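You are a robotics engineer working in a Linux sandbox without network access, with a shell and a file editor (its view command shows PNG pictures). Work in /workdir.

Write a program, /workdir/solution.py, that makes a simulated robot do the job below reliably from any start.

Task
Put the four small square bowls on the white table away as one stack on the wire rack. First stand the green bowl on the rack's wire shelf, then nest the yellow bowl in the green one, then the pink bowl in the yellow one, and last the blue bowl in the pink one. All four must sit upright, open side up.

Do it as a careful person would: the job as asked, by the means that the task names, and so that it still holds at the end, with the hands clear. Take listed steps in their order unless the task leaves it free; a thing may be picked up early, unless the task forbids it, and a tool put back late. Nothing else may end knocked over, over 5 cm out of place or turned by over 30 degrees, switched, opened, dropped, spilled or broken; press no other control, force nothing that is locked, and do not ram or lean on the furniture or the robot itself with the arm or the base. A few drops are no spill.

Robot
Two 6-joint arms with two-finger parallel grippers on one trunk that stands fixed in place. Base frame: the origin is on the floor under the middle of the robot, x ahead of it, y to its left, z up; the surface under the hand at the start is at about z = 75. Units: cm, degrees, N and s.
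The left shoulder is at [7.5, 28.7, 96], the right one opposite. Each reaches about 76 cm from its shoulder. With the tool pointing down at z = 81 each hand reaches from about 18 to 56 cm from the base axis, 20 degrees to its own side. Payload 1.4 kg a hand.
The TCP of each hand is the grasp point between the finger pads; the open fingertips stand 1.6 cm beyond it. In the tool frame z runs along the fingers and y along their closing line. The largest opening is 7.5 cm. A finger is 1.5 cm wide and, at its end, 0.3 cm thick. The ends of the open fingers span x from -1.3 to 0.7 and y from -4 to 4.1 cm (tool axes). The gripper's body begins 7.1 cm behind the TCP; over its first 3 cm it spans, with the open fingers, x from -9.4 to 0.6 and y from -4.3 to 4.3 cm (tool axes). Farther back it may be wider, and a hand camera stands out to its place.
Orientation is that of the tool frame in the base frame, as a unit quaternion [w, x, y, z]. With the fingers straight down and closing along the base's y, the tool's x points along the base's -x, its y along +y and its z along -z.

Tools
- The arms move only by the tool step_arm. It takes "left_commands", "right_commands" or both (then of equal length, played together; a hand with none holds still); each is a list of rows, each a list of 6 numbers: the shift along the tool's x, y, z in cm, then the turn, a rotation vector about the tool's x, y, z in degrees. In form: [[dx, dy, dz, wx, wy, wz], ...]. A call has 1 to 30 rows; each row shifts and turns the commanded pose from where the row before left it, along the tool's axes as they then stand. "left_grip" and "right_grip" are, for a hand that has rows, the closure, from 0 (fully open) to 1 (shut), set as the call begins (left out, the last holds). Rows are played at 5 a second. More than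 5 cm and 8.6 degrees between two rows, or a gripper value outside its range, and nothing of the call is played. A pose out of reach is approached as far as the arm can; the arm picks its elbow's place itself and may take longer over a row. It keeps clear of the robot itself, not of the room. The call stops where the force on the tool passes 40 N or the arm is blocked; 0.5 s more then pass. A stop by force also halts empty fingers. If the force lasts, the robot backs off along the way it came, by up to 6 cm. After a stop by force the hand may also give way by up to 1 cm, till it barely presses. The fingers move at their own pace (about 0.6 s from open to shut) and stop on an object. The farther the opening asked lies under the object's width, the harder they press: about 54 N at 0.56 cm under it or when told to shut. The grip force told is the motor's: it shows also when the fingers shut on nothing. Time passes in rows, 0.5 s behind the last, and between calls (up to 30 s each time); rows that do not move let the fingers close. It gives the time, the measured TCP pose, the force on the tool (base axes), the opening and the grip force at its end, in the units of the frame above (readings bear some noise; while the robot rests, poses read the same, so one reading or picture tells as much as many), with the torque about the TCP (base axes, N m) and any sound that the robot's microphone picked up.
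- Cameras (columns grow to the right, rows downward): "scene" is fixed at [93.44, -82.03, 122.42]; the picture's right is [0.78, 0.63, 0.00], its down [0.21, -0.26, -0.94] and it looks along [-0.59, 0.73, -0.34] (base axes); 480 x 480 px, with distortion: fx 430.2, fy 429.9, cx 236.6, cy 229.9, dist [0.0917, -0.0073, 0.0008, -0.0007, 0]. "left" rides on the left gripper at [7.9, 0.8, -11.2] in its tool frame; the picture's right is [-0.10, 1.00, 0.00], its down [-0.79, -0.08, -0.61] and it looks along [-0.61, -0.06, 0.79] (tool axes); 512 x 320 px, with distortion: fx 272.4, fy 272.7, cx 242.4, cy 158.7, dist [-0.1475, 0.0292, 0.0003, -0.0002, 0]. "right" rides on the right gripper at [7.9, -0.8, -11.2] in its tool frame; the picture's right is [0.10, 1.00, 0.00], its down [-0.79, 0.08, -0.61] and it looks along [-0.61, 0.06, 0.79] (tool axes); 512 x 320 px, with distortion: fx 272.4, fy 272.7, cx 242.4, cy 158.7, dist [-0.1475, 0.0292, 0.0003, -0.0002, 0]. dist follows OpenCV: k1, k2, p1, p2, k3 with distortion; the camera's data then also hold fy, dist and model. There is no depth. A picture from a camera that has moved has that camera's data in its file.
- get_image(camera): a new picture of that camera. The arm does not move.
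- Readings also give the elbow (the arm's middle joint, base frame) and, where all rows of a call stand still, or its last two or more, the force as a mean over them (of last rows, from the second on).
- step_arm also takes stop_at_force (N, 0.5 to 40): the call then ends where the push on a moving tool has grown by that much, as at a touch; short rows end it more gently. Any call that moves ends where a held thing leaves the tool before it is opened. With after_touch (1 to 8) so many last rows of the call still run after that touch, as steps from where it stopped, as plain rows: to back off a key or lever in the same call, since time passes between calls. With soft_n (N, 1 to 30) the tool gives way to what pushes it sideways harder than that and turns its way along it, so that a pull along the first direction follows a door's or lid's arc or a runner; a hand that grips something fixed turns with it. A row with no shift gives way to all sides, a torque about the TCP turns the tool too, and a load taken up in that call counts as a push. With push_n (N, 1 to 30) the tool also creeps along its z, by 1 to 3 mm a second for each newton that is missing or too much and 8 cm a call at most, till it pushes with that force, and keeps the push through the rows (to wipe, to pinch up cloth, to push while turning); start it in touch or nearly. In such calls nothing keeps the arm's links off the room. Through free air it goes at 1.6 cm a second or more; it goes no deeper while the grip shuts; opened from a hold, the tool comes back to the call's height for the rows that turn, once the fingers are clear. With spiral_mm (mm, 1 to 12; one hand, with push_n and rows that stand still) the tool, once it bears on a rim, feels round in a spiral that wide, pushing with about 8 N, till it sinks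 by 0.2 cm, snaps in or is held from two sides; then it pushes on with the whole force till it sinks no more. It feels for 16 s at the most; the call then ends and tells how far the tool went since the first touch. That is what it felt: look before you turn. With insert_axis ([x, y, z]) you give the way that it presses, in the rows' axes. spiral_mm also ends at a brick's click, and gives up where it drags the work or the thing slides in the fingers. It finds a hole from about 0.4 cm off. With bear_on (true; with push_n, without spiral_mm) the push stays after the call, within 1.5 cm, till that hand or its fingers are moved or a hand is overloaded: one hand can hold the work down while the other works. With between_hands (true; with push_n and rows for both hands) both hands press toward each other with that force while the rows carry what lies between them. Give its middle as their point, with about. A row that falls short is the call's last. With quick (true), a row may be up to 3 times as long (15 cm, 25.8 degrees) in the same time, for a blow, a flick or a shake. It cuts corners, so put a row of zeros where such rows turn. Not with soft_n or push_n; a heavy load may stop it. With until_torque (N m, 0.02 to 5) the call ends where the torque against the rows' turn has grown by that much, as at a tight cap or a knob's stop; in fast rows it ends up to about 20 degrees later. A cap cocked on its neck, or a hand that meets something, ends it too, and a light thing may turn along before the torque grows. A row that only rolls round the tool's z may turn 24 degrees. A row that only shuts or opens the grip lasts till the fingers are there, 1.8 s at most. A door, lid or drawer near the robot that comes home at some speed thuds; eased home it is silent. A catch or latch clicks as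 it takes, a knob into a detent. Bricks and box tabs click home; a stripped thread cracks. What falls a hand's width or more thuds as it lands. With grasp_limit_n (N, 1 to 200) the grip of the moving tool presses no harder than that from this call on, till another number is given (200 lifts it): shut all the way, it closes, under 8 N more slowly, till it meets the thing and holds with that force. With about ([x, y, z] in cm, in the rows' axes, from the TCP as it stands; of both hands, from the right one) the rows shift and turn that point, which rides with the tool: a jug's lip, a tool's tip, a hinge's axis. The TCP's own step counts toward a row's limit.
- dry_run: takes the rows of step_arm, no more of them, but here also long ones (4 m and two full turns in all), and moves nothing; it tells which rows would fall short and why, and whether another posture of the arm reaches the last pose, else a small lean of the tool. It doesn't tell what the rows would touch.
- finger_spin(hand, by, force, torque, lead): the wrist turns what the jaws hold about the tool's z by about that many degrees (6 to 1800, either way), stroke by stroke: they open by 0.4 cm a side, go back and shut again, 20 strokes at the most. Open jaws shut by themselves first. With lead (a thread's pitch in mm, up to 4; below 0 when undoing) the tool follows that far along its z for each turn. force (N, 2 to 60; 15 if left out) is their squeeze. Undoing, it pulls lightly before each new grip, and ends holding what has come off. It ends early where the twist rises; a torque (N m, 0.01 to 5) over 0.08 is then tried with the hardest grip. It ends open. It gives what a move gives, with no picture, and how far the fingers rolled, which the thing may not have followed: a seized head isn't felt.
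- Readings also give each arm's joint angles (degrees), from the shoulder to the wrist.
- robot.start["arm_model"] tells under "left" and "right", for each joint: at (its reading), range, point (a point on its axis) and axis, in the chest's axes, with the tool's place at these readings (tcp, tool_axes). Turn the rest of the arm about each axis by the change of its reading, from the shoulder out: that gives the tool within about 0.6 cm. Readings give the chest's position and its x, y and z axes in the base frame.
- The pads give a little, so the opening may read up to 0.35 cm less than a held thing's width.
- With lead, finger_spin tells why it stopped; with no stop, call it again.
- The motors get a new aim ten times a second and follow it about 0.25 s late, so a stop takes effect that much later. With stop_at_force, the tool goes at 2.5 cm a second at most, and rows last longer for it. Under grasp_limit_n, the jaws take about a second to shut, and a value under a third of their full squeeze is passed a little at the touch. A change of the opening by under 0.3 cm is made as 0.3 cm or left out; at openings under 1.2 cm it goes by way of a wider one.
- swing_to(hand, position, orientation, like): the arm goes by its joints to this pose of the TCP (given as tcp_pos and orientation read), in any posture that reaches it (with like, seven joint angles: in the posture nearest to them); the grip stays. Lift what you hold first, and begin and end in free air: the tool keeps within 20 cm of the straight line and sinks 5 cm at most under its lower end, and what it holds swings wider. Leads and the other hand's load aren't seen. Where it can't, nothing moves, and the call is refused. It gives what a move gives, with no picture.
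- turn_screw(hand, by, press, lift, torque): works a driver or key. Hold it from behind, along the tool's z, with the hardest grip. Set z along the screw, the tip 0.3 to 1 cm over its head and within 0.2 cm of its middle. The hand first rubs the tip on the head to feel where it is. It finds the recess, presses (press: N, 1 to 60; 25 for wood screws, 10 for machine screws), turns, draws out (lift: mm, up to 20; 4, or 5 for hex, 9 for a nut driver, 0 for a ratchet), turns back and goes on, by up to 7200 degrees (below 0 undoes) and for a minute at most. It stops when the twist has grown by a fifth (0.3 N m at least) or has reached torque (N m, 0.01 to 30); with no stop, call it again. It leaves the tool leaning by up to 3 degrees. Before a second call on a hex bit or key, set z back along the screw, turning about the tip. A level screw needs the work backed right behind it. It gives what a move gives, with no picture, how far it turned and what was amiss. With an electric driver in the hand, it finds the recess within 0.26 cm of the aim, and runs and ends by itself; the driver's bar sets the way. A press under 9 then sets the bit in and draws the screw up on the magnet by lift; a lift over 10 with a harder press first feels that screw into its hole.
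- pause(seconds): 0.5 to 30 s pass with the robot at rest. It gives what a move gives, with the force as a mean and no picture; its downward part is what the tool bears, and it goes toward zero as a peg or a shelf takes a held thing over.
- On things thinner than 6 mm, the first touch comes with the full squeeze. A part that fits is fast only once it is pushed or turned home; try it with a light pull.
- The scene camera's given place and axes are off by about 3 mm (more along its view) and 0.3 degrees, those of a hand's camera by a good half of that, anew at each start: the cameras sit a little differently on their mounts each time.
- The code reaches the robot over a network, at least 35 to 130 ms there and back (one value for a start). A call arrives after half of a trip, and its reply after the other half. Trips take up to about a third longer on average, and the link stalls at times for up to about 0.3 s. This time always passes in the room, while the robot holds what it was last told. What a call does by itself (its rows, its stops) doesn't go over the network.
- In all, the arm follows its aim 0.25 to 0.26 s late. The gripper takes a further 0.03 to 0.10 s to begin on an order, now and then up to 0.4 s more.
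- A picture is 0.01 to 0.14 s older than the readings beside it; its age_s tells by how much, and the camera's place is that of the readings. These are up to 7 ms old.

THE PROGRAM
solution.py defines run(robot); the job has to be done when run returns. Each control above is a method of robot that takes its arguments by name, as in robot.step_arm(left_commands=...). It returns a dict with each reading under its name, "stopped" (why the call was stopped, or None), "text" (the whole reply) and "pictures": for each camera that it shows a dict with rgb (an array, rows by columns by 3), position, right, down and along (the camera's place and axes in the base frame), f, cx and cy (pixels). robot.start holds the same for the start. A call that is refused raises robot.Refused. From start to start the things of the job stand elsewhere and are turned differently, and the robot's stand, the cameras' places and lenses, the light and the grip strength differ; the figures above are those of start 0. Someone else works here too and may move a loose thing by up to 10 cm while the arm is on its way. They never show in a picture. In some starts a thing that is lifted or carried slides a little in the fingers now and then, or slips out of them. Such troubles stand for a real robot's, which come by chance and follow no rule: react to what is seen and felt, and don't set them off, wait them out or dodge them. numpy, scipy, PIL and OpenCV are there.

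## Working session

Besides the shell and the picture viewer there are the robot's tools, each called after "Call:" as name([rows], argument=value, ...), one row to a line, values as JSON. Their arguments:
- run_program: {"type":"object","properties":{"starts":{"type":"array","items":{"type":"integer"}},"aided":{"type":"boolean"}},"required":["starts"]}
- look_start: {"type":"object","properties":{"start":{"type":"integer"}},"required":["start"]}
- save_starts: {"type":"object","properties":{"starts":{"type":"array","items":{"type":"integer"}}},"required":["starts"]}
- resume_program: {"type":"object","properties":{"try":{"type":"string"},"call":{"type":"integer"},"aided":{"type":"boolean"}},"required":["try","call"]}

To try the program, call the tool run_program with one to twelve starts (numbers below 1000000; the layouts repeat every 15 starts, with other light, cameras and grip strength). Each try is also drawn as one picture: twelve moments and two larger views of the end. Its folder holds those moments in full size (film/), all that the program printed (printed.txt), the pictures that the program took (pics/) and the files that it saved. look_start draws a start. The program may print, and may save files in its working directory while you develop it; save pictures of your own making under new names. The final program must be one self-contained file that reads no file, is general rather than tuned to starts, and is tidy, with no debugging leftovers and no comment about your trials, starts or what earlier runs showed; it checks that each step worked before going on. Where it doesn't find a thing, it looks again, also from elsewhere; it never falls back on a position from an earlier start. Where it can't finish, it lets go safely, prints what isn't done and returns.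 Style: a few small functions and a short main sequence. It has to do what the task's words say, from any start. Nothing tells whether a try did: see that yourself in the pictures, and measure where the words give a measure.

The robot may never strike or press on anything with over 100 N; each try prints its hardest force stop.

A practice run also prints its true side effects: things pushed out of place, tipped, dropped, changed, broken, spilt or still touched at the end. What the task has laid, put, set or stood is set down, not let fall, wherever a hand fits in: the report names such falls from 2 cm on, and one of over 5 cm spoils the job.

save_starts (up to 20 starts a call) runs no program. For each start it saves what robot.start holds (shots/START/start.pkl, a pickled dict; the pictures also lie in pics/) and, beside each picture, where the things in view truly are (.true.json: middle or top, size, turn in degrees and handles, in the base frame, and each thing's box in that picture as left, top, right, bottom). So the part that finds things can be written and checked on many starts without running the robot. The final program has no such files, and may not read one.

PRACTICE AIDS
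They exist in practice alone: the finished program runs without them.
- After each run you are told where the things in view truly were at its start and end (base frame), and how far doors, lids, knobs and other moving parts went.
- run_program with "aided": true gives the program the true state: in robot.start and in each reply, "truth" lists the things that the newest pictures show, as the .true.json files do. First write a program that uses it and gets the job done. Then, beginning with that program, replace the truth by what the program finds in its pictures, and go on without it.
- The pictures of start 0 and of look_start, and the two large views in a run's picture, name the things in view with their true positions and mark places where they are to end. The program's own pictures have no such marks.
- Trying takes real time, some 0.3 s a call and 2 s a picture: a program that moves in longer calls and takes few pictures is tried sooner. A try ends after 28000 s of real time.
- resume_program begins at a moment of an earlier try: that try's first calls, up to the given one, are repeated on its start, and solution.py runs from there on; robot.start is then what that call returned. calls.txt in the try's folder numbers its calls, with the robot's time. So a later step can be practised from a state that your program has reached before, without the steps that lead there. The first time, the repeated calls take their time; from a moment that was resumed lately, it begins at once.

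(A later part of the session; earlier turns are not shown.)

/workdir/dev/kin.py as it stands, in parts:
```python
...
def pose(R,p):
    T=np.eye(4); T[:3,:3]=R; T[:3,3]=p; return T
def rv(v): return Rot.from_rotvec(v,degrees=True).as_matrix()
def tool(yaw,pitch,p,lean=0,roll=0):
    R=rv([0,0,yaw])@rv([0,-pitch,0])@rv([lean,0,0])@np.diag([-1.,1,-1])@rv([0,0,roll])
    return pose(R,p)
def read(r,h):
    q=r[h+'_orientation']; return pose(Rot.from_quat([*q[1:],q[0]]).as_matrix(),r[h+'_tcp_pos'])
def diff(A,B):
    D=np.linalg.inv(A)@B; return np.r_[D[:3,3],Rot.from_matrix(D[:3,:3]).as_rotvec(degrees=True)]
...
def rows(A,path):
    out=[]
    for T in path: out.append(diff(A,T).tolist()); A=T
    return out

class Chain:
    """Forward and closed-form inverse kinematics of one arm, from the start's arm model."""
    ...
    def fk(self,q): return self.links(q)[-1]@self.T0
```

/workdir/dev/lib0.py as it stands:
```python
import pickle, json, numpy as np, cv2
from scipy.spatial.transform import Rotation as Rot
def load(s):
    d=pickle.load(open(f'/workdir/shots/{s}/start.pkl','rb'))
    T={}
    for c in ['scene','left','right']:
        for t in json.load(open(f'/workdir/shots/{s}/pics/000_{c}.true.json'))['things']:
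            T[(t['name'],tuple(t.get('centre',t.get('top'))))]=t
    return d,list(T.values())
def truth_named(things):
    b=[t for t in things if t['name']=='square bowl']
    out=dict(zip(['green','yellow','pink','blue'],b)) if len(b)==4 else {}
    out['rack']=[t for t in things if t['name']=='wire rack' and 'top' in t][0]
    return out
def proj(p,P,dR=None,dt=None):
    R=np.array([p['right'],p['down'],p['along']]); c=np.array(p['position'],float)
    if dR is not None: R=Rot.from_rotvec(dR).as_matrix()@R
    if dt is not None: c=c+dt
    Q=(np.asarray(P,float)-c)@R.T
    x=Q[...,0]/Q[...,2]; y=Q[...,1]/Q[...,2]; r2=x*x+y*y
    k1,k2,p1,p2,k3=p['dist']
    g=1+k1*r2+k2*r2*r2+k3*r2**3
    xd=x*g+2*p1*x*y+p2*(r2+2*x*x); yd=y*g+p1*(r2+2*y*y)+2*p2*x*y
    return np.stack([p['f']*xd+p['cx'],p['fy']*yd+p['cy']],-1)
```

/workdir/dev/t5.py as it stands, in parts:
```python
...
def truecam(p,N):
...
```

```bash
cd /workdir; cat > dev/t6.py <<'E'
import sys; sys.path.insert(0,'dev')
from t5 import *
st,log=pickle.load(open(sys.argv[1],'rb')); N=truth_named(st['truth'])
for h in ('left','right'):
    ch=Chain(st,h); D=[]
    for L in log:
        if L['h']!=h: continue
        r=L['r']; q=np.array(r[h+'_joint angles'])[ch.USED]; T=read(r,h); o=truecam(L['pic'],N)
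        if o is None: continue
        Ct,Cr,n,e,cov=o; cov=cov+np.diag([np.radians(.1)**2]*3+[.03**2]*3)
        D.append((q,T,Ct,Cr,np.linalg.cholesky(np.linalg.inv(cov)).T,L['tag']))
    def err(x,d):
        q,T,Ct,Cr,W,_=d; X=np.linalg.inv(T)@Cr
        Tm=ch.fk(q+x[:6])@np.linalg.inv(ch.fk(q))@T
        Cm=Tm@X@pose(rv(x[6:9]),x[9:12])
        return Cm,Tm,np.r_[Rot.from_matrix(Ct[:3,:3].T@Cm[:3,:3]).as_rotvec(),Ct[:3,3]-Cm[:3,3]]
    s=least_squares(lambda x:np.r_[np.hstack([d[4]@err(x,d)[2] for d in D]),x[:6]/3,x[6:9]/.2,x[9:]/.2],np.zeros(12))
    print(h,s.x,np.sqrt(np.mean(s.fun**2)))
    for d in D:
        Cm,Tm,e=err(s.x,d); Tt=d[2]@np.linalg.inv(Cm)@Tm
        print('  ',d[5],Tt[:3,3]-Tm[:3,3],diff(Tm,Tt)[3:])
E
python3 dev/t6.py runs/003_start29/log.pkl
```

```text
left [-1.42  0.53  0.41  1.4  -0.59 -0.12  0.32 -0.05  0.02 -0.17  0.7  -0.19] 1.7026396607461822
   p0 [0.05 0.02 0.08] [ 0.1   0.04 -0.06]
   p1 [-0.07 -0.45  0.22] [-0.18 -0.28  0.19]
   p2 [ 0.06 -0.11  0.23] [-0.17 -0.06 -0.07]
   p3 [0.19 0.09 0.19] [ 0.12  0.19 -0.13]
   p4 [ 0.69  0.42 -0.14] [ 0.95 -0.53  0.37]
   p5 [ 0.17 -0.03  0.21] [0.18 0.15 0.23]
   p8 [ 0.06  0.03 -0.13] [-0.04  0.27  0.07]
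   p9 [ 0.02  0.07 -0.01] [-0.12 -0.11  0.28]
   p10 [-0.02 -0.22 -0.07] [0.08 0.53 0.09]
   p11 [ 0.27  0.22 -0.32] [0.21 0.3  0.24]
   p12 [ 0.34 -0.07  0.05] [0.95 0.05 0.15]
   p13 [0.38 0.03 0.13] [ 0.2  -0.23  0.53]
   p14 [0.4  0.17 0.19] [0.03 0.58 0.11]
right [ 0.04  0.25  0.04  0.7   1.44 -0.42 -0.02  0.18  0.11  0.05  0.02 -0.08] 1.9247271987619667
   p0 [-0.25 -0.26 -0.18] [-0.46 -0.84  0.35]
   p1 [0.04 0.28 0.11] [ 0.25  0.04 -0.03]
   p2 [-0.01  0.1   0.13] [-0.19 -0.2  -0.16]
   p3 [0.05 0.38 0.29] [0.49 0.21 0.07]
   p4 [0.34 0.16 0.29] [ 0.74  0.59 -0.28]
   p5 [0.07 0.24 0.34] [0.51 0.01 0.45]
   p6 [-0.04  0.08  0.15] [0.03 0.1  0.38]
   p7 [0.12 0.   0.08] [-0.46 -0.27  0.11]
   p8 [ 0.14 -0.06 -0.02] [-0.2   0.53 -0.12]
   p9 [-0.   -0.01  0.21] [-0.02  0.55  0.23]
   p10 [-0.03 -0.2  -0.14] [-0.01 -0.04 -0.05]
   p11 [ 0.29 -0.32 -0.27] [-0.1   0.56 -0.48]
   p12 [-0.17  0.45  0.37] [ 0.67 -0.13 -0.02]
   p13 [0.19 0.03 0.07] [ 0.04 -0.58  0.3 ]
   p14 [ 0.22 -0.14 -0.01] [ 0.16  0.29 -0.12]
```

```bash
cd /workdir; cat > dev/t7.py <<'E'
import sys; sys.path.insert(0,'dev')
from lib0 import *; from kin import *
from PIL import Image, ImageDraw
# rectify the hand onto its own planes (x-z at y=0, y-z at x=-4.4), seen from starts whose camera faces them
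tiles=[]
import glob,os
c=[]
for s in sorted(int(os.path.basename(p)) for p in glob.glob('shots/*')):
    d,T=load(s); p=d['pictures']['scene']
    for h in ('left','right'):
        H=read(d,h); v=H[:3,:3].T@(p['position']-H[:3,3])-[-4,0,-10]; n=np.linalg.norm(v); uv=proj(p,(H@[-4,0,-12,1])[:3])
        if 40<uv[0]<440 and 60<uv[1]<440: c.append((s,h,v/n,p['f']/n))
for ax in (1,0):
    for s,h,v,sc in sorted(c,key=lambda c:-abs(c[2][ax]))[:3]:
        print(ax,s,h,v.round(2),sc)
        d,T=load(s); p=d['pictures']['scene']; H=read(d,h); k=14
        a,z=np.meshgrid(np.arange(-18*k,18*k)/k,np.arange(-34*k,4*k)/k)
        P=np.stack([a,0*a,z],-1) if ax==1 else np.stack([0*a-4.4,a,z],-1)
        uv=proj(p,P@H[:3,:3].T+H[:3,3]).astype(np.float32)
        im=cv2.remap(p['rgb'],uv[...,0],uv[...,1],cv2.INTER_CUBIC); im=(255*(im/255.)**.55).astype(np.uint8)
        im=Image.fromarray(im); D=ImageDraw.Draw(im)
        for i in range(-16,18,2):
            for j in range(-32,4,2):
                x,y=(i+18)*k,(j+34)*k; r=1.5 if (i%10==0 and j%10==0) else .5; D.ellipse((x-r,y-r,x+r,y+r),fill='red' if r>1 else 'yellow')
            D.text(((i+18)*k-4,0),str(i),fill='red')
        for j in range(-32,4,2): D.text((0,(j+34)*k-5),str(j),fill='red')
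        tiles.append(im)
w,h=tiles[0].size; M=Image.new('RGB',(w*3,h*2))
for i,t in enumerate(tiles): M.paste(t,(w*(i%3),h*(i//3)))
M.save('dev/z.png')
E
python3 dev/t7.py
```

```text
1 31 left [ 0.   -1.    0.02] 4.118716683631902
1 25 right [ 0.1   0.99 -0.05] 4.480539989020653
1 37 right [-0.09  0.99 -0.09] 3.246206924164333
0 32 left [-0.96  0.23 -0.13] 5.308279837371395
0 24 right [-0.94  0.22 -0.27] 3.8975584674785586
0 24 left [-0.93 -0.24 -0.27] 3.8706747888543567
```

View /workdir/dev/z.png

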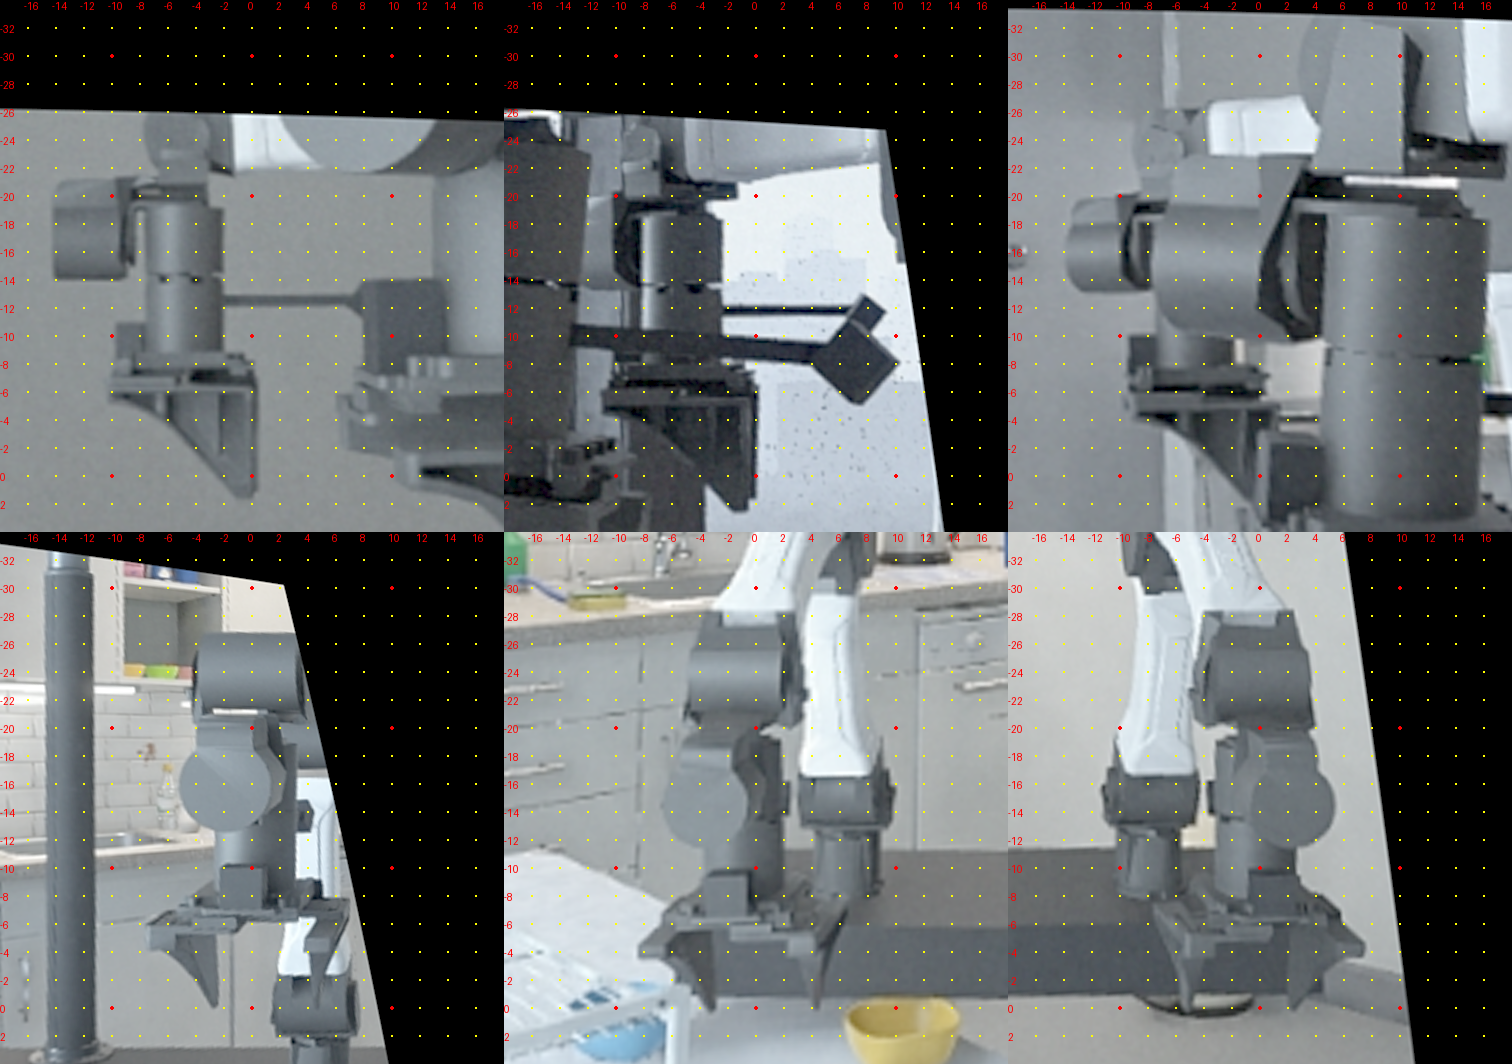

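```bash
cd /workdir; cat > dev/t8.py <<'E'
import sys; sys.path.insert(0,'dev')
from lib0 import *; from kin import *
from PIL import Image, ImageDraw
def rect(s,plane,val,k=16):
    d,T=load(s); p=d['pictures']['scene']; r=truth_named(T)['rack']; H=pose(rv([0,0,r['yaw']]),[*r['top'][:2],75])
    ra,rb={'z':((-19,19),(-13,13)),'x':((-19,19),(-21,5)),'y':((-19,19),(-21,5))}[plane]
    a,b=np.meshgrid(np.arange(ra[0]*k,ra[1]*k)/k,np.arange(rb[0]*k,rb[1]*k)/k)
    P={'z':np.stack([a,b,0*a+val],-1),'x':np.stack([0*a+val,a,-b],-1),'y':np.stack([a,0*a+val,-b],-1)}[plane]
    uv=proj(p,P@H[:3,:3].T+H[:3,3]).astype(np.float32)
    im=Image.fromarray(cv2.remap(p['rgb'],uv[...,0],uv[...,1],cv2.INTER_CUBIC)); D=ImageDraw.Draw(im)
    for i in range(-18,19,2):
        for j in range(rb[0]+1,rb[1],2):
            x,y=(i-ra[0])*k,(j-rb[0])*k; D.ellipse((x-.6,y-.6,x+.6,y+.6),fill='red')
        D.text(((i-ra[0])*k-4,0),str(i),fill='red')
    for j in range(rb[0]+1,rb[1],2): D.text((0,(j-rb[0])*k-5),str(j if plane=='z' else -j),fill='red')
    D.text((30,15),f'{s} {plane}={val}',fill='blue')
    return im
tiles=[rect(8,'z',14.9),rect(18,'z',14.9),rect(28,'z',14.9),rect(15,'x',16.8),rect(3,'x',-16.2),rect(1,'y',-10.5)]
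w,h=tiles[0].size; M=Image.new('RGB',(w*3,h*2))
for i,t in enumerate(tiles): M.paste(t,(w*(i%3),h*(i//3)))
M.save('dev/z.png')
E
python3 dev/t8.py
```

```text
(no output)
```

View /workdir/dev/z.png

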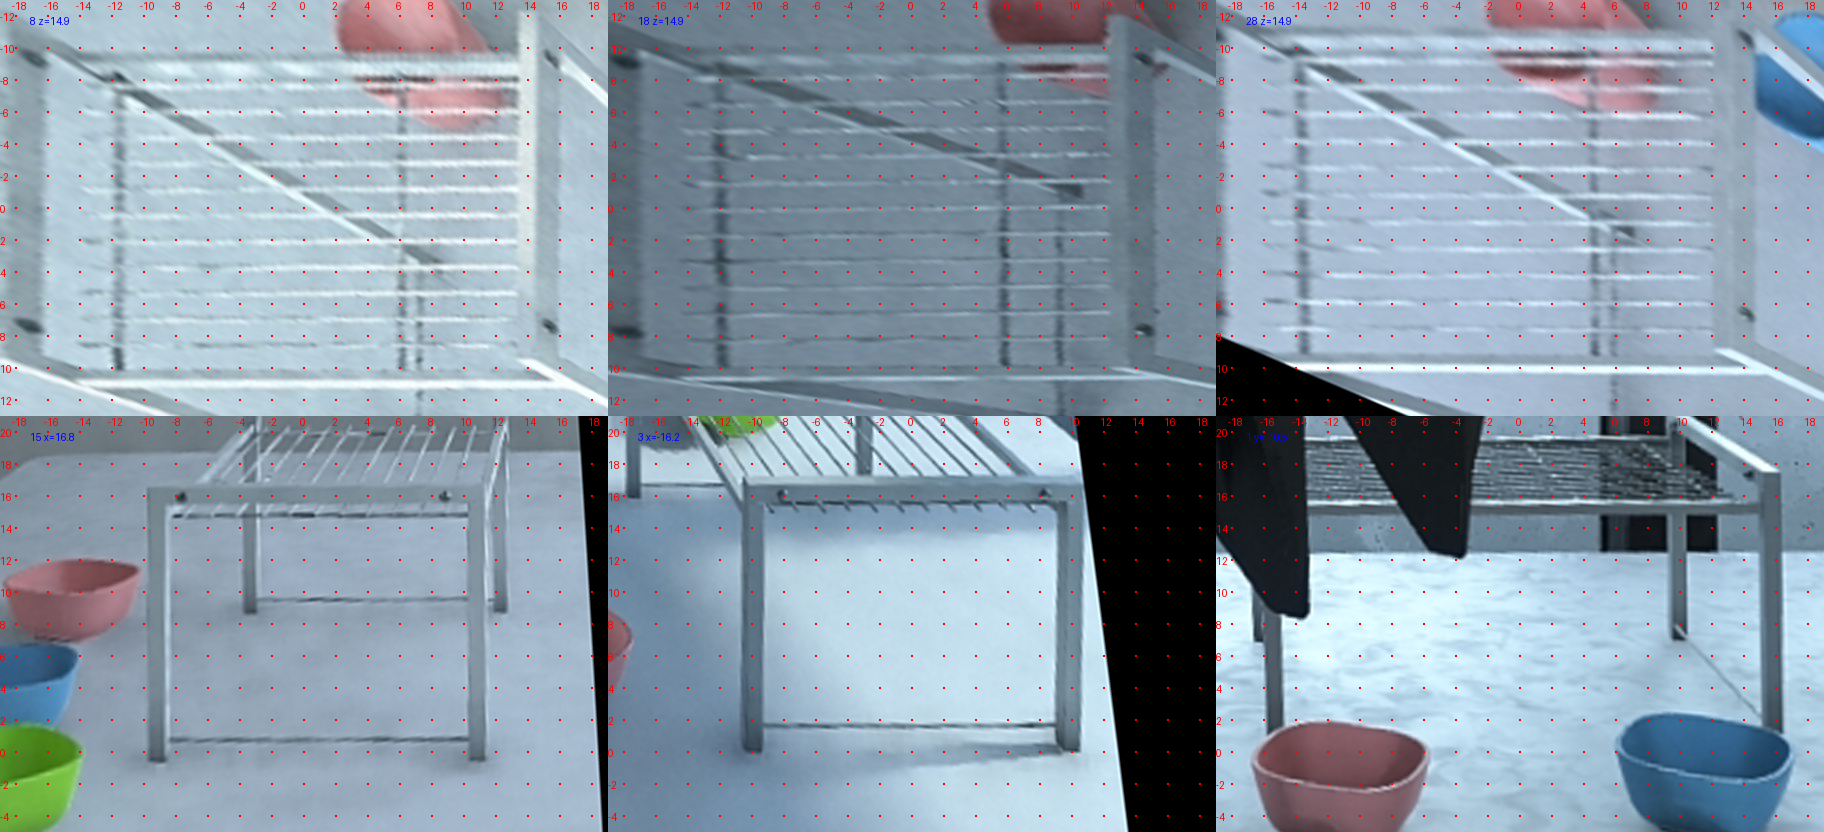

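```bash
cd /workdir; cat > dev/ik.py <<'E'
import numpy as np
from kin import pose, rv, Rot, Chain
class Arm(Chain):
    def __init__(self,start,hand):
        super().__init__(start,hand)
        a,p=self.axis,self.point; self.base=p[0]
        az=np.arctan2(-a[1,0],a[1,1]); radial=np.array([np.cos(az),np.sin(az),0])
        t=np.linalg.lstsq(np.c_[a[4],-a[5]],p[5]-p[4],rcond=None)[0]; wrist=p[5]+t[1]*a[5]
        self.wrist=self.T0[:3,:3].T@(wrist-self.T0[:3,3])
        flat=[np.array([(x-self.base)@radial,x[2]]) for x in (p[1],p[2],p[3],wrist)]
        self.shoulder=flat[0]; self.length=np.linalg.norm(np.diff(flat,axis=0),axis=1)
        self.sign=np.array([a[0,2],1,1,1,-a[4]@radial,a[5]@self.T0[:3,2]]); self.sign=np.sign(self.sign)
        self.zero=np.zeros(6); self.zero=self.at-self.ik(self.T0)[0]
    def ik(self,T):
        """joint angles and how far (cm) the arm is from full stretch"""
        R=T[...,:3,:3]; w=T[...,:3,3]+R@self.wrist-[*self.base[:2],0]
        az=np.arctan2(w[...,1],w[...,0]); c,s=np.cos(az)[...,None],np.sin(az)[...,None]
        rx,ry,rz=c*R[...,0,:]+s*R[...,1,:],c*R[...,1,:]-s*R[...,0,:],R[...,2,:]
        pitch=np.arctan2(rx[...,2],rz[...,2])%(2*np.pi); lean=-np.arcsin(np.clip(ry[...,2],-1,1)); roll=np.arctan2(ry[...,0],ry[...,1])
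        l1,l2,l3=self.length
        u=np.hypot(w[...,0],w[...,1])-l3*np.sin(pitch)-self.shoulder[0]; v=w[...,2]-l3*np.cos(pitch)-self.shoulder[1]
        d=np.hypot(u,v); bend=np.arccos(np.clip((d*d-l1*l1-l2*l2)/(2*l1*l2),-1,1))
        up=np.arctan2(u,v)-np.arctan2(l2*np.sin(bend),l1+l2*np.cos(bend))
        return np.degrees(np.stack([az,up,bend,pitch-up-bend,lean,roll],-1))*self.sign+self.zero,l1+l2-d
E
cat > dev/t9.py <<'E'
import sys; sys.path.insert(0,'dev')
from lib0 import *; from kin import *; from ik import *
np.set_printoptions(linewidth=220,suppress=True,precision=2)
d,T=load(0); rng=np.random.default_rng(0)
for h in ('left','right'):
    A=Arm(d,h); print(A.wrist,A.length,A.shoulder,A.sign,A.zero)
    for i in range(3):
        q=rng.uniform([-50,0,30,-40,50,-110],[50,60,120,60,130,110]); print(q,A.ik(A.fk(q))[0]-q)
SL=15
def grasp(flip,phi,depth=1.9):
    n=rv([0,SL,0])@[1.,0,0]; dn=rv([0,SL,0])@[0,0,-1.]
    y=flip*n; R=np.c_[np.cross(y,dn),y,dn]@rv([0,phi,0])
    tip=np.array([4.52,0,4.4])+depth*dn
    return pose(R,tip-R@[-.15,0,1.6])
print(grasp(1,20))
PH=np.arange(-10,61,5)
def Z(a): return pose(rv([0,0,a]),[0,0,0])
G=np.array([[grasp(f,p) for p in PH] for f in (1,-1)]); K=np.array([Z(90*k) for k in range(4)])
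def marg(A,Tb,lift=5):
    Tt=(Tb@K)[:,None,None]@G; m=[]
    for dz in (0,lift):
        T2=Tt.copy(); T2[...,2,3]+=dz
        q,sl=A.ik(T2); m.append(np.minimum(np.minimum(q-A.lo,A.hi-q).min(-1)/4,sl))
    return np.minimum(*m).max(0)
for s in [0,1,2,3,4,5,6,7,8,9,10,11,12,28,29]:
    d,T=load(s); N=truth_named(T); AA={h:Arm(d,h) for h in ('left','right')}
    pk={c:{h:marg(AA[h],pose(rv([0,0,N[c]['yaw']]),[*N[c]['centre'][:2],75])) for h in AA} for c in ['green','yellow','pink','blue']}
    def rng_(m): 
        ok=(m>1).any(0); return f'{PH[ok].min()}..{PH[ok].max()}' if ok.any() else '-'
    print(s,'pick',{c:[rng_(pk[c][h]) for h in AA] for c in pk})
    r=N['rack']; best=[]
    for u in (-7.5,-4,0,4,7.5):
      for v in (-3.5,0,3.5):
        for yaw in range(0,90,10):
            p=np.array(r['top'])+rv([0,0,r['yaw']])@[u,v,0]; need=[]
            for i,c in enumerate(pk):
                Tb=pose(rv([0,0,yaw]),p+[0,0,1.2*i]); b=(99,'-')
                for h in AA:
                    ok=(np.minimum(marg(AA[h],Tb),pk[c][h])>1).any(0)
                    if ok.any(): b=min(b,(max(PH[ok].min(),-10),h[0]))
                need.append(b)
            best.append((max(n[0] for n in need),sum(n[0] for n in need),u,v,yaw,[(int(a),b) for a,b in need]))
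    print('    ',min(best))
E
python3 dev/t9.py
```

```text
[ -4.4   -0.   -16.63] [26.4  25.22  7.4 ] [ 2. 96.] [-1.  1.  1.  1. -1. -1.] [ -0.01  -0.    13.76 -13.76  90.     0.  ]
[ 13.7   16.19  33.69 -38.35 115.06  90.81] [ 0.    0.01 -0.01  0.    0.   -0.  ]
[  10.66   43.77   78.93   53.51  115.27 -109.4 ] [-0.  0.  0.  0. -0.  0.]
[ 35.74   2.02  95.67 -22.43 119.05   9.12] [-0.  0. -0. -0. -0. -0.]
[ -4.4   -0.01 -16.64] [26.4  25.22  7.4 ] [ 2. 96.] [1. 1. 1. 1. 1. 1.] [  0.01  -0.02  13.77 -13.76  90.    -0.01]
[-20.03  25.36  32.55 -27.57 103.65  32.38] [ 0.   -0.04  0.04  0.   -0.    0.  ]
[ 11.54  23.02 119.75  58.08 104.84  33.1 ] [ 0. -0.  0. -0. -0.  0.]
[ 18.84  23.34  42.16  32.15  92.03 -41.75] [ 0.    0.01 -0.06  0.05 -0.    0.  ]
[[ 0.09  0.97 -0.24  4.43]
 [ 0.94  0.    0.34 -0.41]
 [ 0.33 -0.26 -0.91  4.07]
 [ 0.    0.    0.    1.  ]]
0 pick {'green': ['-', '-10..50'], 'yellow': ['-10..60', '-10..60'], 'pink': ['-10..60', '-10..60'], 'blue': ['-10..-5', '-10..60']}
     (99, np.int64(219), 7.5, -3.5, 50, [(99, '-'), (35, 'r'), (40, 'r'), (45, 'r')])
1 pick {'green': ['-', '-10..60'], 'yellow': ['-10..60', '-10..60'], 'pink': ['-', '-10..35'], 'blue': ['10..60', '-10..60']}
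     (np.int64(0), np.int64(-30), 7.5, -3.5, 10, [(-10, 'r'), (-10, 'r'), (-10, 'r'), (0, 'r')])
2 pick {'green': ['-', '-10..60'], 'yellow': ['-10..60', '-10..60'], 'pink': ['5..60', '-10..60'], 'blue': ['25..50', '-10..60']}
     (np.int64(10), np.int64(25), 7.5, -3.5, 70, [(0, 'r'), (5, 'r'), (10, 'r'), (10, 'r')])
3 pick {'green': ['-', '-'], 'yellow': ['-10..60', '-10..60'], 'pink': ['-10..60', '-'], 'blue': ['-10..-5', '-10..60']}
     (99, np.int64(248), -7.5, -3.5, 50, [(99, '-'), (25, 'l'), (25, 'l'), (99, '-')])
4 pick {'green': ['-', '-10..60'], 'yellow': ['-10..60', '-10..60'], 'pink': ['-10..60', '-10..60'], 'blue': ['25..50', '-10..60']}
     (np.int64(-10), np.int64(-40), -4, -3.5, 10, [(-10, 'r'), (-10, 'r'), (-10, 'r'), (-10, 'r')])
5 pick {'green': ['-', '-'], 'yellow': ['-10..60', '-10..60'], 'pink': ['-10..60', '-'], 'blue': ['-10..-5', '-10..60']}
     (99, np.int64(238), -7.5, -3.5, 50, [(99, '-'), (20, 'l'), (20, 'l'), (99, '-')])
6 pick {'green': ['-', '-10..60'], 'yellow': ['-10..60', '-10..20'], 'pink': ['-10..60', '-'], 'blue': ['-10..60', '-10..60']}
     (99, 396, -7.5, -3.5, 0, [(99, '-'), (99, '-'), (99, '-'), (99, '-')])
7 pick {'green': ['-', '-10..15'], 'yellow': ['-10..60', '-10..60'], 'pink': ['-10..15', '-'], 'blue': ['10..60', '-10..5']}
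     (99, 396, -7.5, -3.5, 0, [(99, '-'), (99, '-'), (99, '-'), (99, '-')])
8 pick {'green': ['-', '-'], 'yellow': ['-10..25', '-10..60'], 'pink': ['-10..60', '-10..60'], 'blue': ['-', '-10..60']}
     (99, np.int64(174), 7.5, -3.5, 40, [(99, '-'), (20, 'r'), (25, 'r'), (30, 'r')])
9 pick {'green': ['-', '-10..60'], 'yellow': ['-10..60', '-10..60'], 'pink': ['-', '-10..60'], 'blue': ['-', '-10..60']}
     (np.int64(-10), np.int64(-40), -7.5, -3.5, 0, [(-10, 'r'), (-10, 'r'), (-10, 'r'), (-10, 'r')])
10 pick {'green': ['-', '-10..60'], 'yellow': ['-10..60', '-10..50'], 'pink': ['-10..55', '-'], 'blue': ['-10..50', '-10..60']}
     (99, np.int64(154), 7.5, -3.5, 40, [(15, 'r'), (15, 'r'), (99, '-'), (25, 'r')])
11 pick {'green': ['-', '-10..60'], 'yellow': ['-10..60', '-10..60'], 'pink': ['-10..60', '-10..60'], 'blue': ['-', '-10..60']}
     (99, np.int64(303), 7.5, -3.5, 40, [(50, 'r'), (55, 'r'), (99, '-'), (99, '-')])
12 pick {'green': ['-', '-10..60'], 'yellow': ['-10..60', '-10..60'], 'pink': ['-10..60', '-'], 'blue': ['-10..60', '-10..60']}
     (99, np.int64(159), -7.5, -3.5, 60, [(99, '-'), (15, 'l'), (20, 'l'), (25, 'l')])
28 pick {'green': ['-', '25..30'], 'yellow': ['-10..60', '-10..60'], 'pink': ['-10..60', '-'], 'blue': ['-10..60', '-10..60']}
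     (99, np.int64(164), -7.5, -3.5, 50, [(99, '-'), (20, 'l'), (20, 'l'), (25, 'l')])
29 pick {'green': ['-', '-10..60'], 'yellow': ['-10..60', '-10..60'], 'pink': ['-10..60', '-10..60'], 'blue': ['-', '-10..60']}
     (np.int64(30), np.int64(95), 7.5, -3.5, 40, [(20, 'r'), (20, 'r'), (25, 'r'), (30, 'r')])
```

```bash
cd /workdir; sed -i 's/@rv(\[0,phi,0\])/@rv([0,-phi,0])/; s/PH=np.arange(-10,61,5)/PH=np.arange(-20,66,5)/; s/max(PH\[ok\].min(),-10)/int(max(PH[ok].min(),0))/' dev/t9.py; python3 dev/t9.py | tail -30
```

```text
0 pick {'green': ['60..65', '-20..65'], 'yellow': ['-20..65', '-20..65'], 'pink': ['-20..65', '-20..65'], 'blue': ['5..65', '-20..65']}
     (45, 175, 7.5, -3.5, 50, [(40, 'r'), (45, 'r'), (45, 'r'), (45, 'r')])
1 pick {'green': ['-', '-20..65'], 'yellow': ['-20..65', '-20..65'], 'pink': ['25..65', '-20..65'], 'blue': ['-20..65', '-20..65']}
     (0, 0, 4, -3.5, 20, [(0, 'r'), (0, 'r'), (0, 'r'), (0, 'r')])
2 pick {'green': ['-', '-20..65'], 'yellow': ['-20..65', '-20..65'], 'pink': ['-20..65', '-20..65'], 'blue': ['25..65', '-20..65']}
     (0, 0, 7.5, -3.5, 20, [(0, 'r'), (0, 'r'), (0, 'r'), (0, 'r')])
3 pick {'green': ['-', '35..65'], 'yellow': ['-20..65', '-20..65'], 'pink': ['-20..65', '40..65'], 'blue': ['5..65', '-20..65']}
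     (50, 200, 7.5, -3.5, 0, [(50, 'r'), (50, 'l'), (50, 'l'), (50, 'l')])
4 pick {'green': ['-', '-20..65'], 'yellow': ['-20..65', '-20..65'], 'pink': ['-20..65', '-20..65'], 'blue': ['25..65', '-20..65']}
     (0, 0, -7.5, -3.5, 20, [(0, 'r'), (0, 'r'), (0, 'r'), (0, 'r')])
5 pick {'green': ['-', '40..65'], 'yellow': ['-20..60', '-20..65'], 'pink': ['-20..65', '25..65'], 'blue': ['5..65', '-20..65']}
     (50, 185, 7.5, -3.5, 0, [(50, 'r'), (45, 'l'), (45, 'l'), (45, 'l')])
6 pick {'green': ['-', '-20..65'], 'yellow': ['-20..65', '-20..65'], 'pink': ['-20..65', '40..65'], 'blue': ['-20..65', '-20..65']}
     (60, 240, 7.5, -3.5, 0, [(60, 'r'), (60, 'l'), (60, 'r'), (60, 'r')])
7 pick {'green': ['-', '-15..65'], 'yellow': ['-20..65', '-20..65'], 'pink': ['-15..65', '40..65'], 'blue': ['-20..65', '-5..65']}
     (99, 274, -7.5, -3.5, 10, [(99, '-'), (55, 'l'), (60, 'l'), (60, 'l')])
8 pick {'green': ['-', '45..65'], 'yellow': ['-20..65', '-20..65'], 'pink': ['-20..65', '-20..65'], 'blue': ['30..65', '-20..65']}
     (45, 125, 7.5, -3.5, 40, [(45, 'r'), (0, 'r'), (40, 'r'), (40, 'r')])
9 pick {'green': ['-', '-20..65'], 'yellow': ['-20..65', '-20..40'], 'pink': ['40..65', '-20..65'], 'blue': ['-', '-20..65']}
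     (0, 0, -7.5, -3.5, 0, [(0, 'r'), (0, 'r'), (0, 'r'), (0, 'r')])
10 pick {'green': ['-', '-20..65'], 'yellow': ['-20..65', '-20..65'], 'pink': ['-20..65', '40..65'], 'blue': ['-20..65', '-20..65']}
     (40, 80, 7.5, -3.5, 40, [(0, 'r'), (0, 'r'), (40, 'r'), (40, 'r')])
11 pick {'green': ['-', '-20..65'], 'yellow': ['-20..65', '-20..65'], 'pink': ['-20..65', '-20..65'], 'blue': ['50..65', '-20..65']}
     (50, 195, 7.5, -3.5, 40, [(45, 'r'), (50, 'r'), (50, 'r'), (50, 'r')])
12 pick {'green': ['45..65', '-5..65'], 'yellow': ['-20..65', '-20..65'], 'pink': ['-20..65', '45..65'], 'blue': ['-20..65', '-20..65']}
     (45, 80, -7.5, -3.5, 60, [(45, 'l'), (0, 'l'), (0, 'l'), (35, 'l')])
28 pick {'green': ['-', '35..65'], 'yellow': ['-20..65', '-20..65'], 'pink': ['-20..65', '45..65'], 'blue': ['-20..65', '-20..65']}
     (55, 195, 7.5, -3.5, 10, [(55, 'r'), (45, 'l'), (45, 'l'), (50, 'l')])
29 pick {'green': ['-', '-20..65'], 'yellow': ['-20..65', '-20..65'], 'pink': ['-20..65', '-20..65'], 'blue': ['30..65', '-20..65']}
     (40, 80, 7.5, -3.5, 40, [(0, 'r'), (0, 'r'), (40, 'r'), (40, 'r')])
```

```bash
cd /workdir; cat > dev/exp2.py <<'E'
import pickle
def run(robot):
    log=[]; st=robot.start; rng=np.random.default_rng(1)
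    th=st['truth']; bowls=np.array([t['centre'] for t in th if t['name']=='square bowl']); rack=[t for t in th if t['name']=='wire rack' and 'top' in t][0]
    arms={h:Arm(st,h) for h in ('left','right')}; cmd={h:read(st,h) for h in arms}
    def ok(A,T):
        q,s=A.ik(T); return s>.5 and (q>A.lo+3).all() and (q<A.hi-3).all()
    def go(h,T,tag,pic=True):
        A=arms[h]; q0,q1=A.ik(cmd[h])[0],A.ik(T)[0]
        n=1
        while True:
            path=[A.fk(q0+(q1-q0)*k/n) for k in range(1,n+1)]; R=np.array(rows(cmd[h],path))
            if np.linalg.norm(R[:,:3],axis=1).max()<4 and np.linalg.norm(R[:,3:],axis=1).max()<8: break
            n+=1
        for i in range(0,len(R),30): r=robot.step_arm(**{h+'_commands':R[i:i+30].tolist()})
        cmd[h]=T; M=read(r,h); q=np.array(r[h+'_joint angles'])[A.USED]
        print(tag,h,'t',r['t'],'slack',round(float(A.ik(T)[1]),1),'err',np.round(M[:3,3]-T[:3,3],2),np.round(diff(T,M)[3:],1),'dq',np.round(q-q1,1),'F',r[h+'_force'],r['stopped'],[k for k in r if 'short' in k])
        if pic:
            r=robot.pause(seconds=0.5); p=robot.get_image(camera=h)
            log.append(dict(tag=tag,h=h,cmd=T,r={k:v for k,v in r.items() if k!='pictures'},pic=p['pictures'][h],truth=p.get('truth')))
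    for h,s in (('left',1),('right',-1)):
        T=cmd[h].copy(); T[2,3]=102; go(h,T,'up',False)
        r=robot.swing_to(hand=h,position=T[:3,3].tolist(),orientation=np.roll(Rot.from_matrix(T[:3,:3]).as_quat(),1).tolist()); print('swing',r['t'],np.round(read(r,h)[:3,3]-T[:3,3],2),r['stopped'])
        go(h,tool(s*40,15,(26,s*47,104)),'park',False)
    for h,s in (('left',1),('right',-1)):
        A=arms[h]; V=[]
        for tag,target,cnt in (('bowls',bowls[1:].mean(0),9),('rack',np.array(rack['top']),5)):
            got=0
            for it in range(20000):
                az=np.degrees(np.arctan2(*(target-A.base)[1::-1]))
                T=tool(az+rng.uniform(-25,25),rng.uniform(-5,55),(0,0,0),rng.uniform(-15,15),rng.uniform(-100,100)*(rng.random()<.6))
                a=np.radians(rng.uniform(18,28)); v=T[:3,:3]@[-np.sin(a),0,np.cos(a)]
                T[:3,3]=target-v*rng.uniform(24,45)-T[:3,:3]@[7.9,0,-11.2]
                if not ok(A,T) or T[2,3]<100 or T[2,3]>115 or T[0,3]<25 or s*T[1,3]<-12 and h=='left': continue
                V.append((tag,T)); got+=1
                if got==cnt: break
        for tag,T in V: go(h,T,tag)
        go(h,tool(s*40,15,(26,s*47,104)),'park',False)
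    p=robot.get_image(camera='scene')
    pickle.dump((st,log,p['pictures']['scene']),open('log.pkl','wb'))
E
(cat dev/kin.py; grep -v '^from kin' dev/ik.py; cat dev/exp2.py) > solution.py
```

```text
(no output)
```

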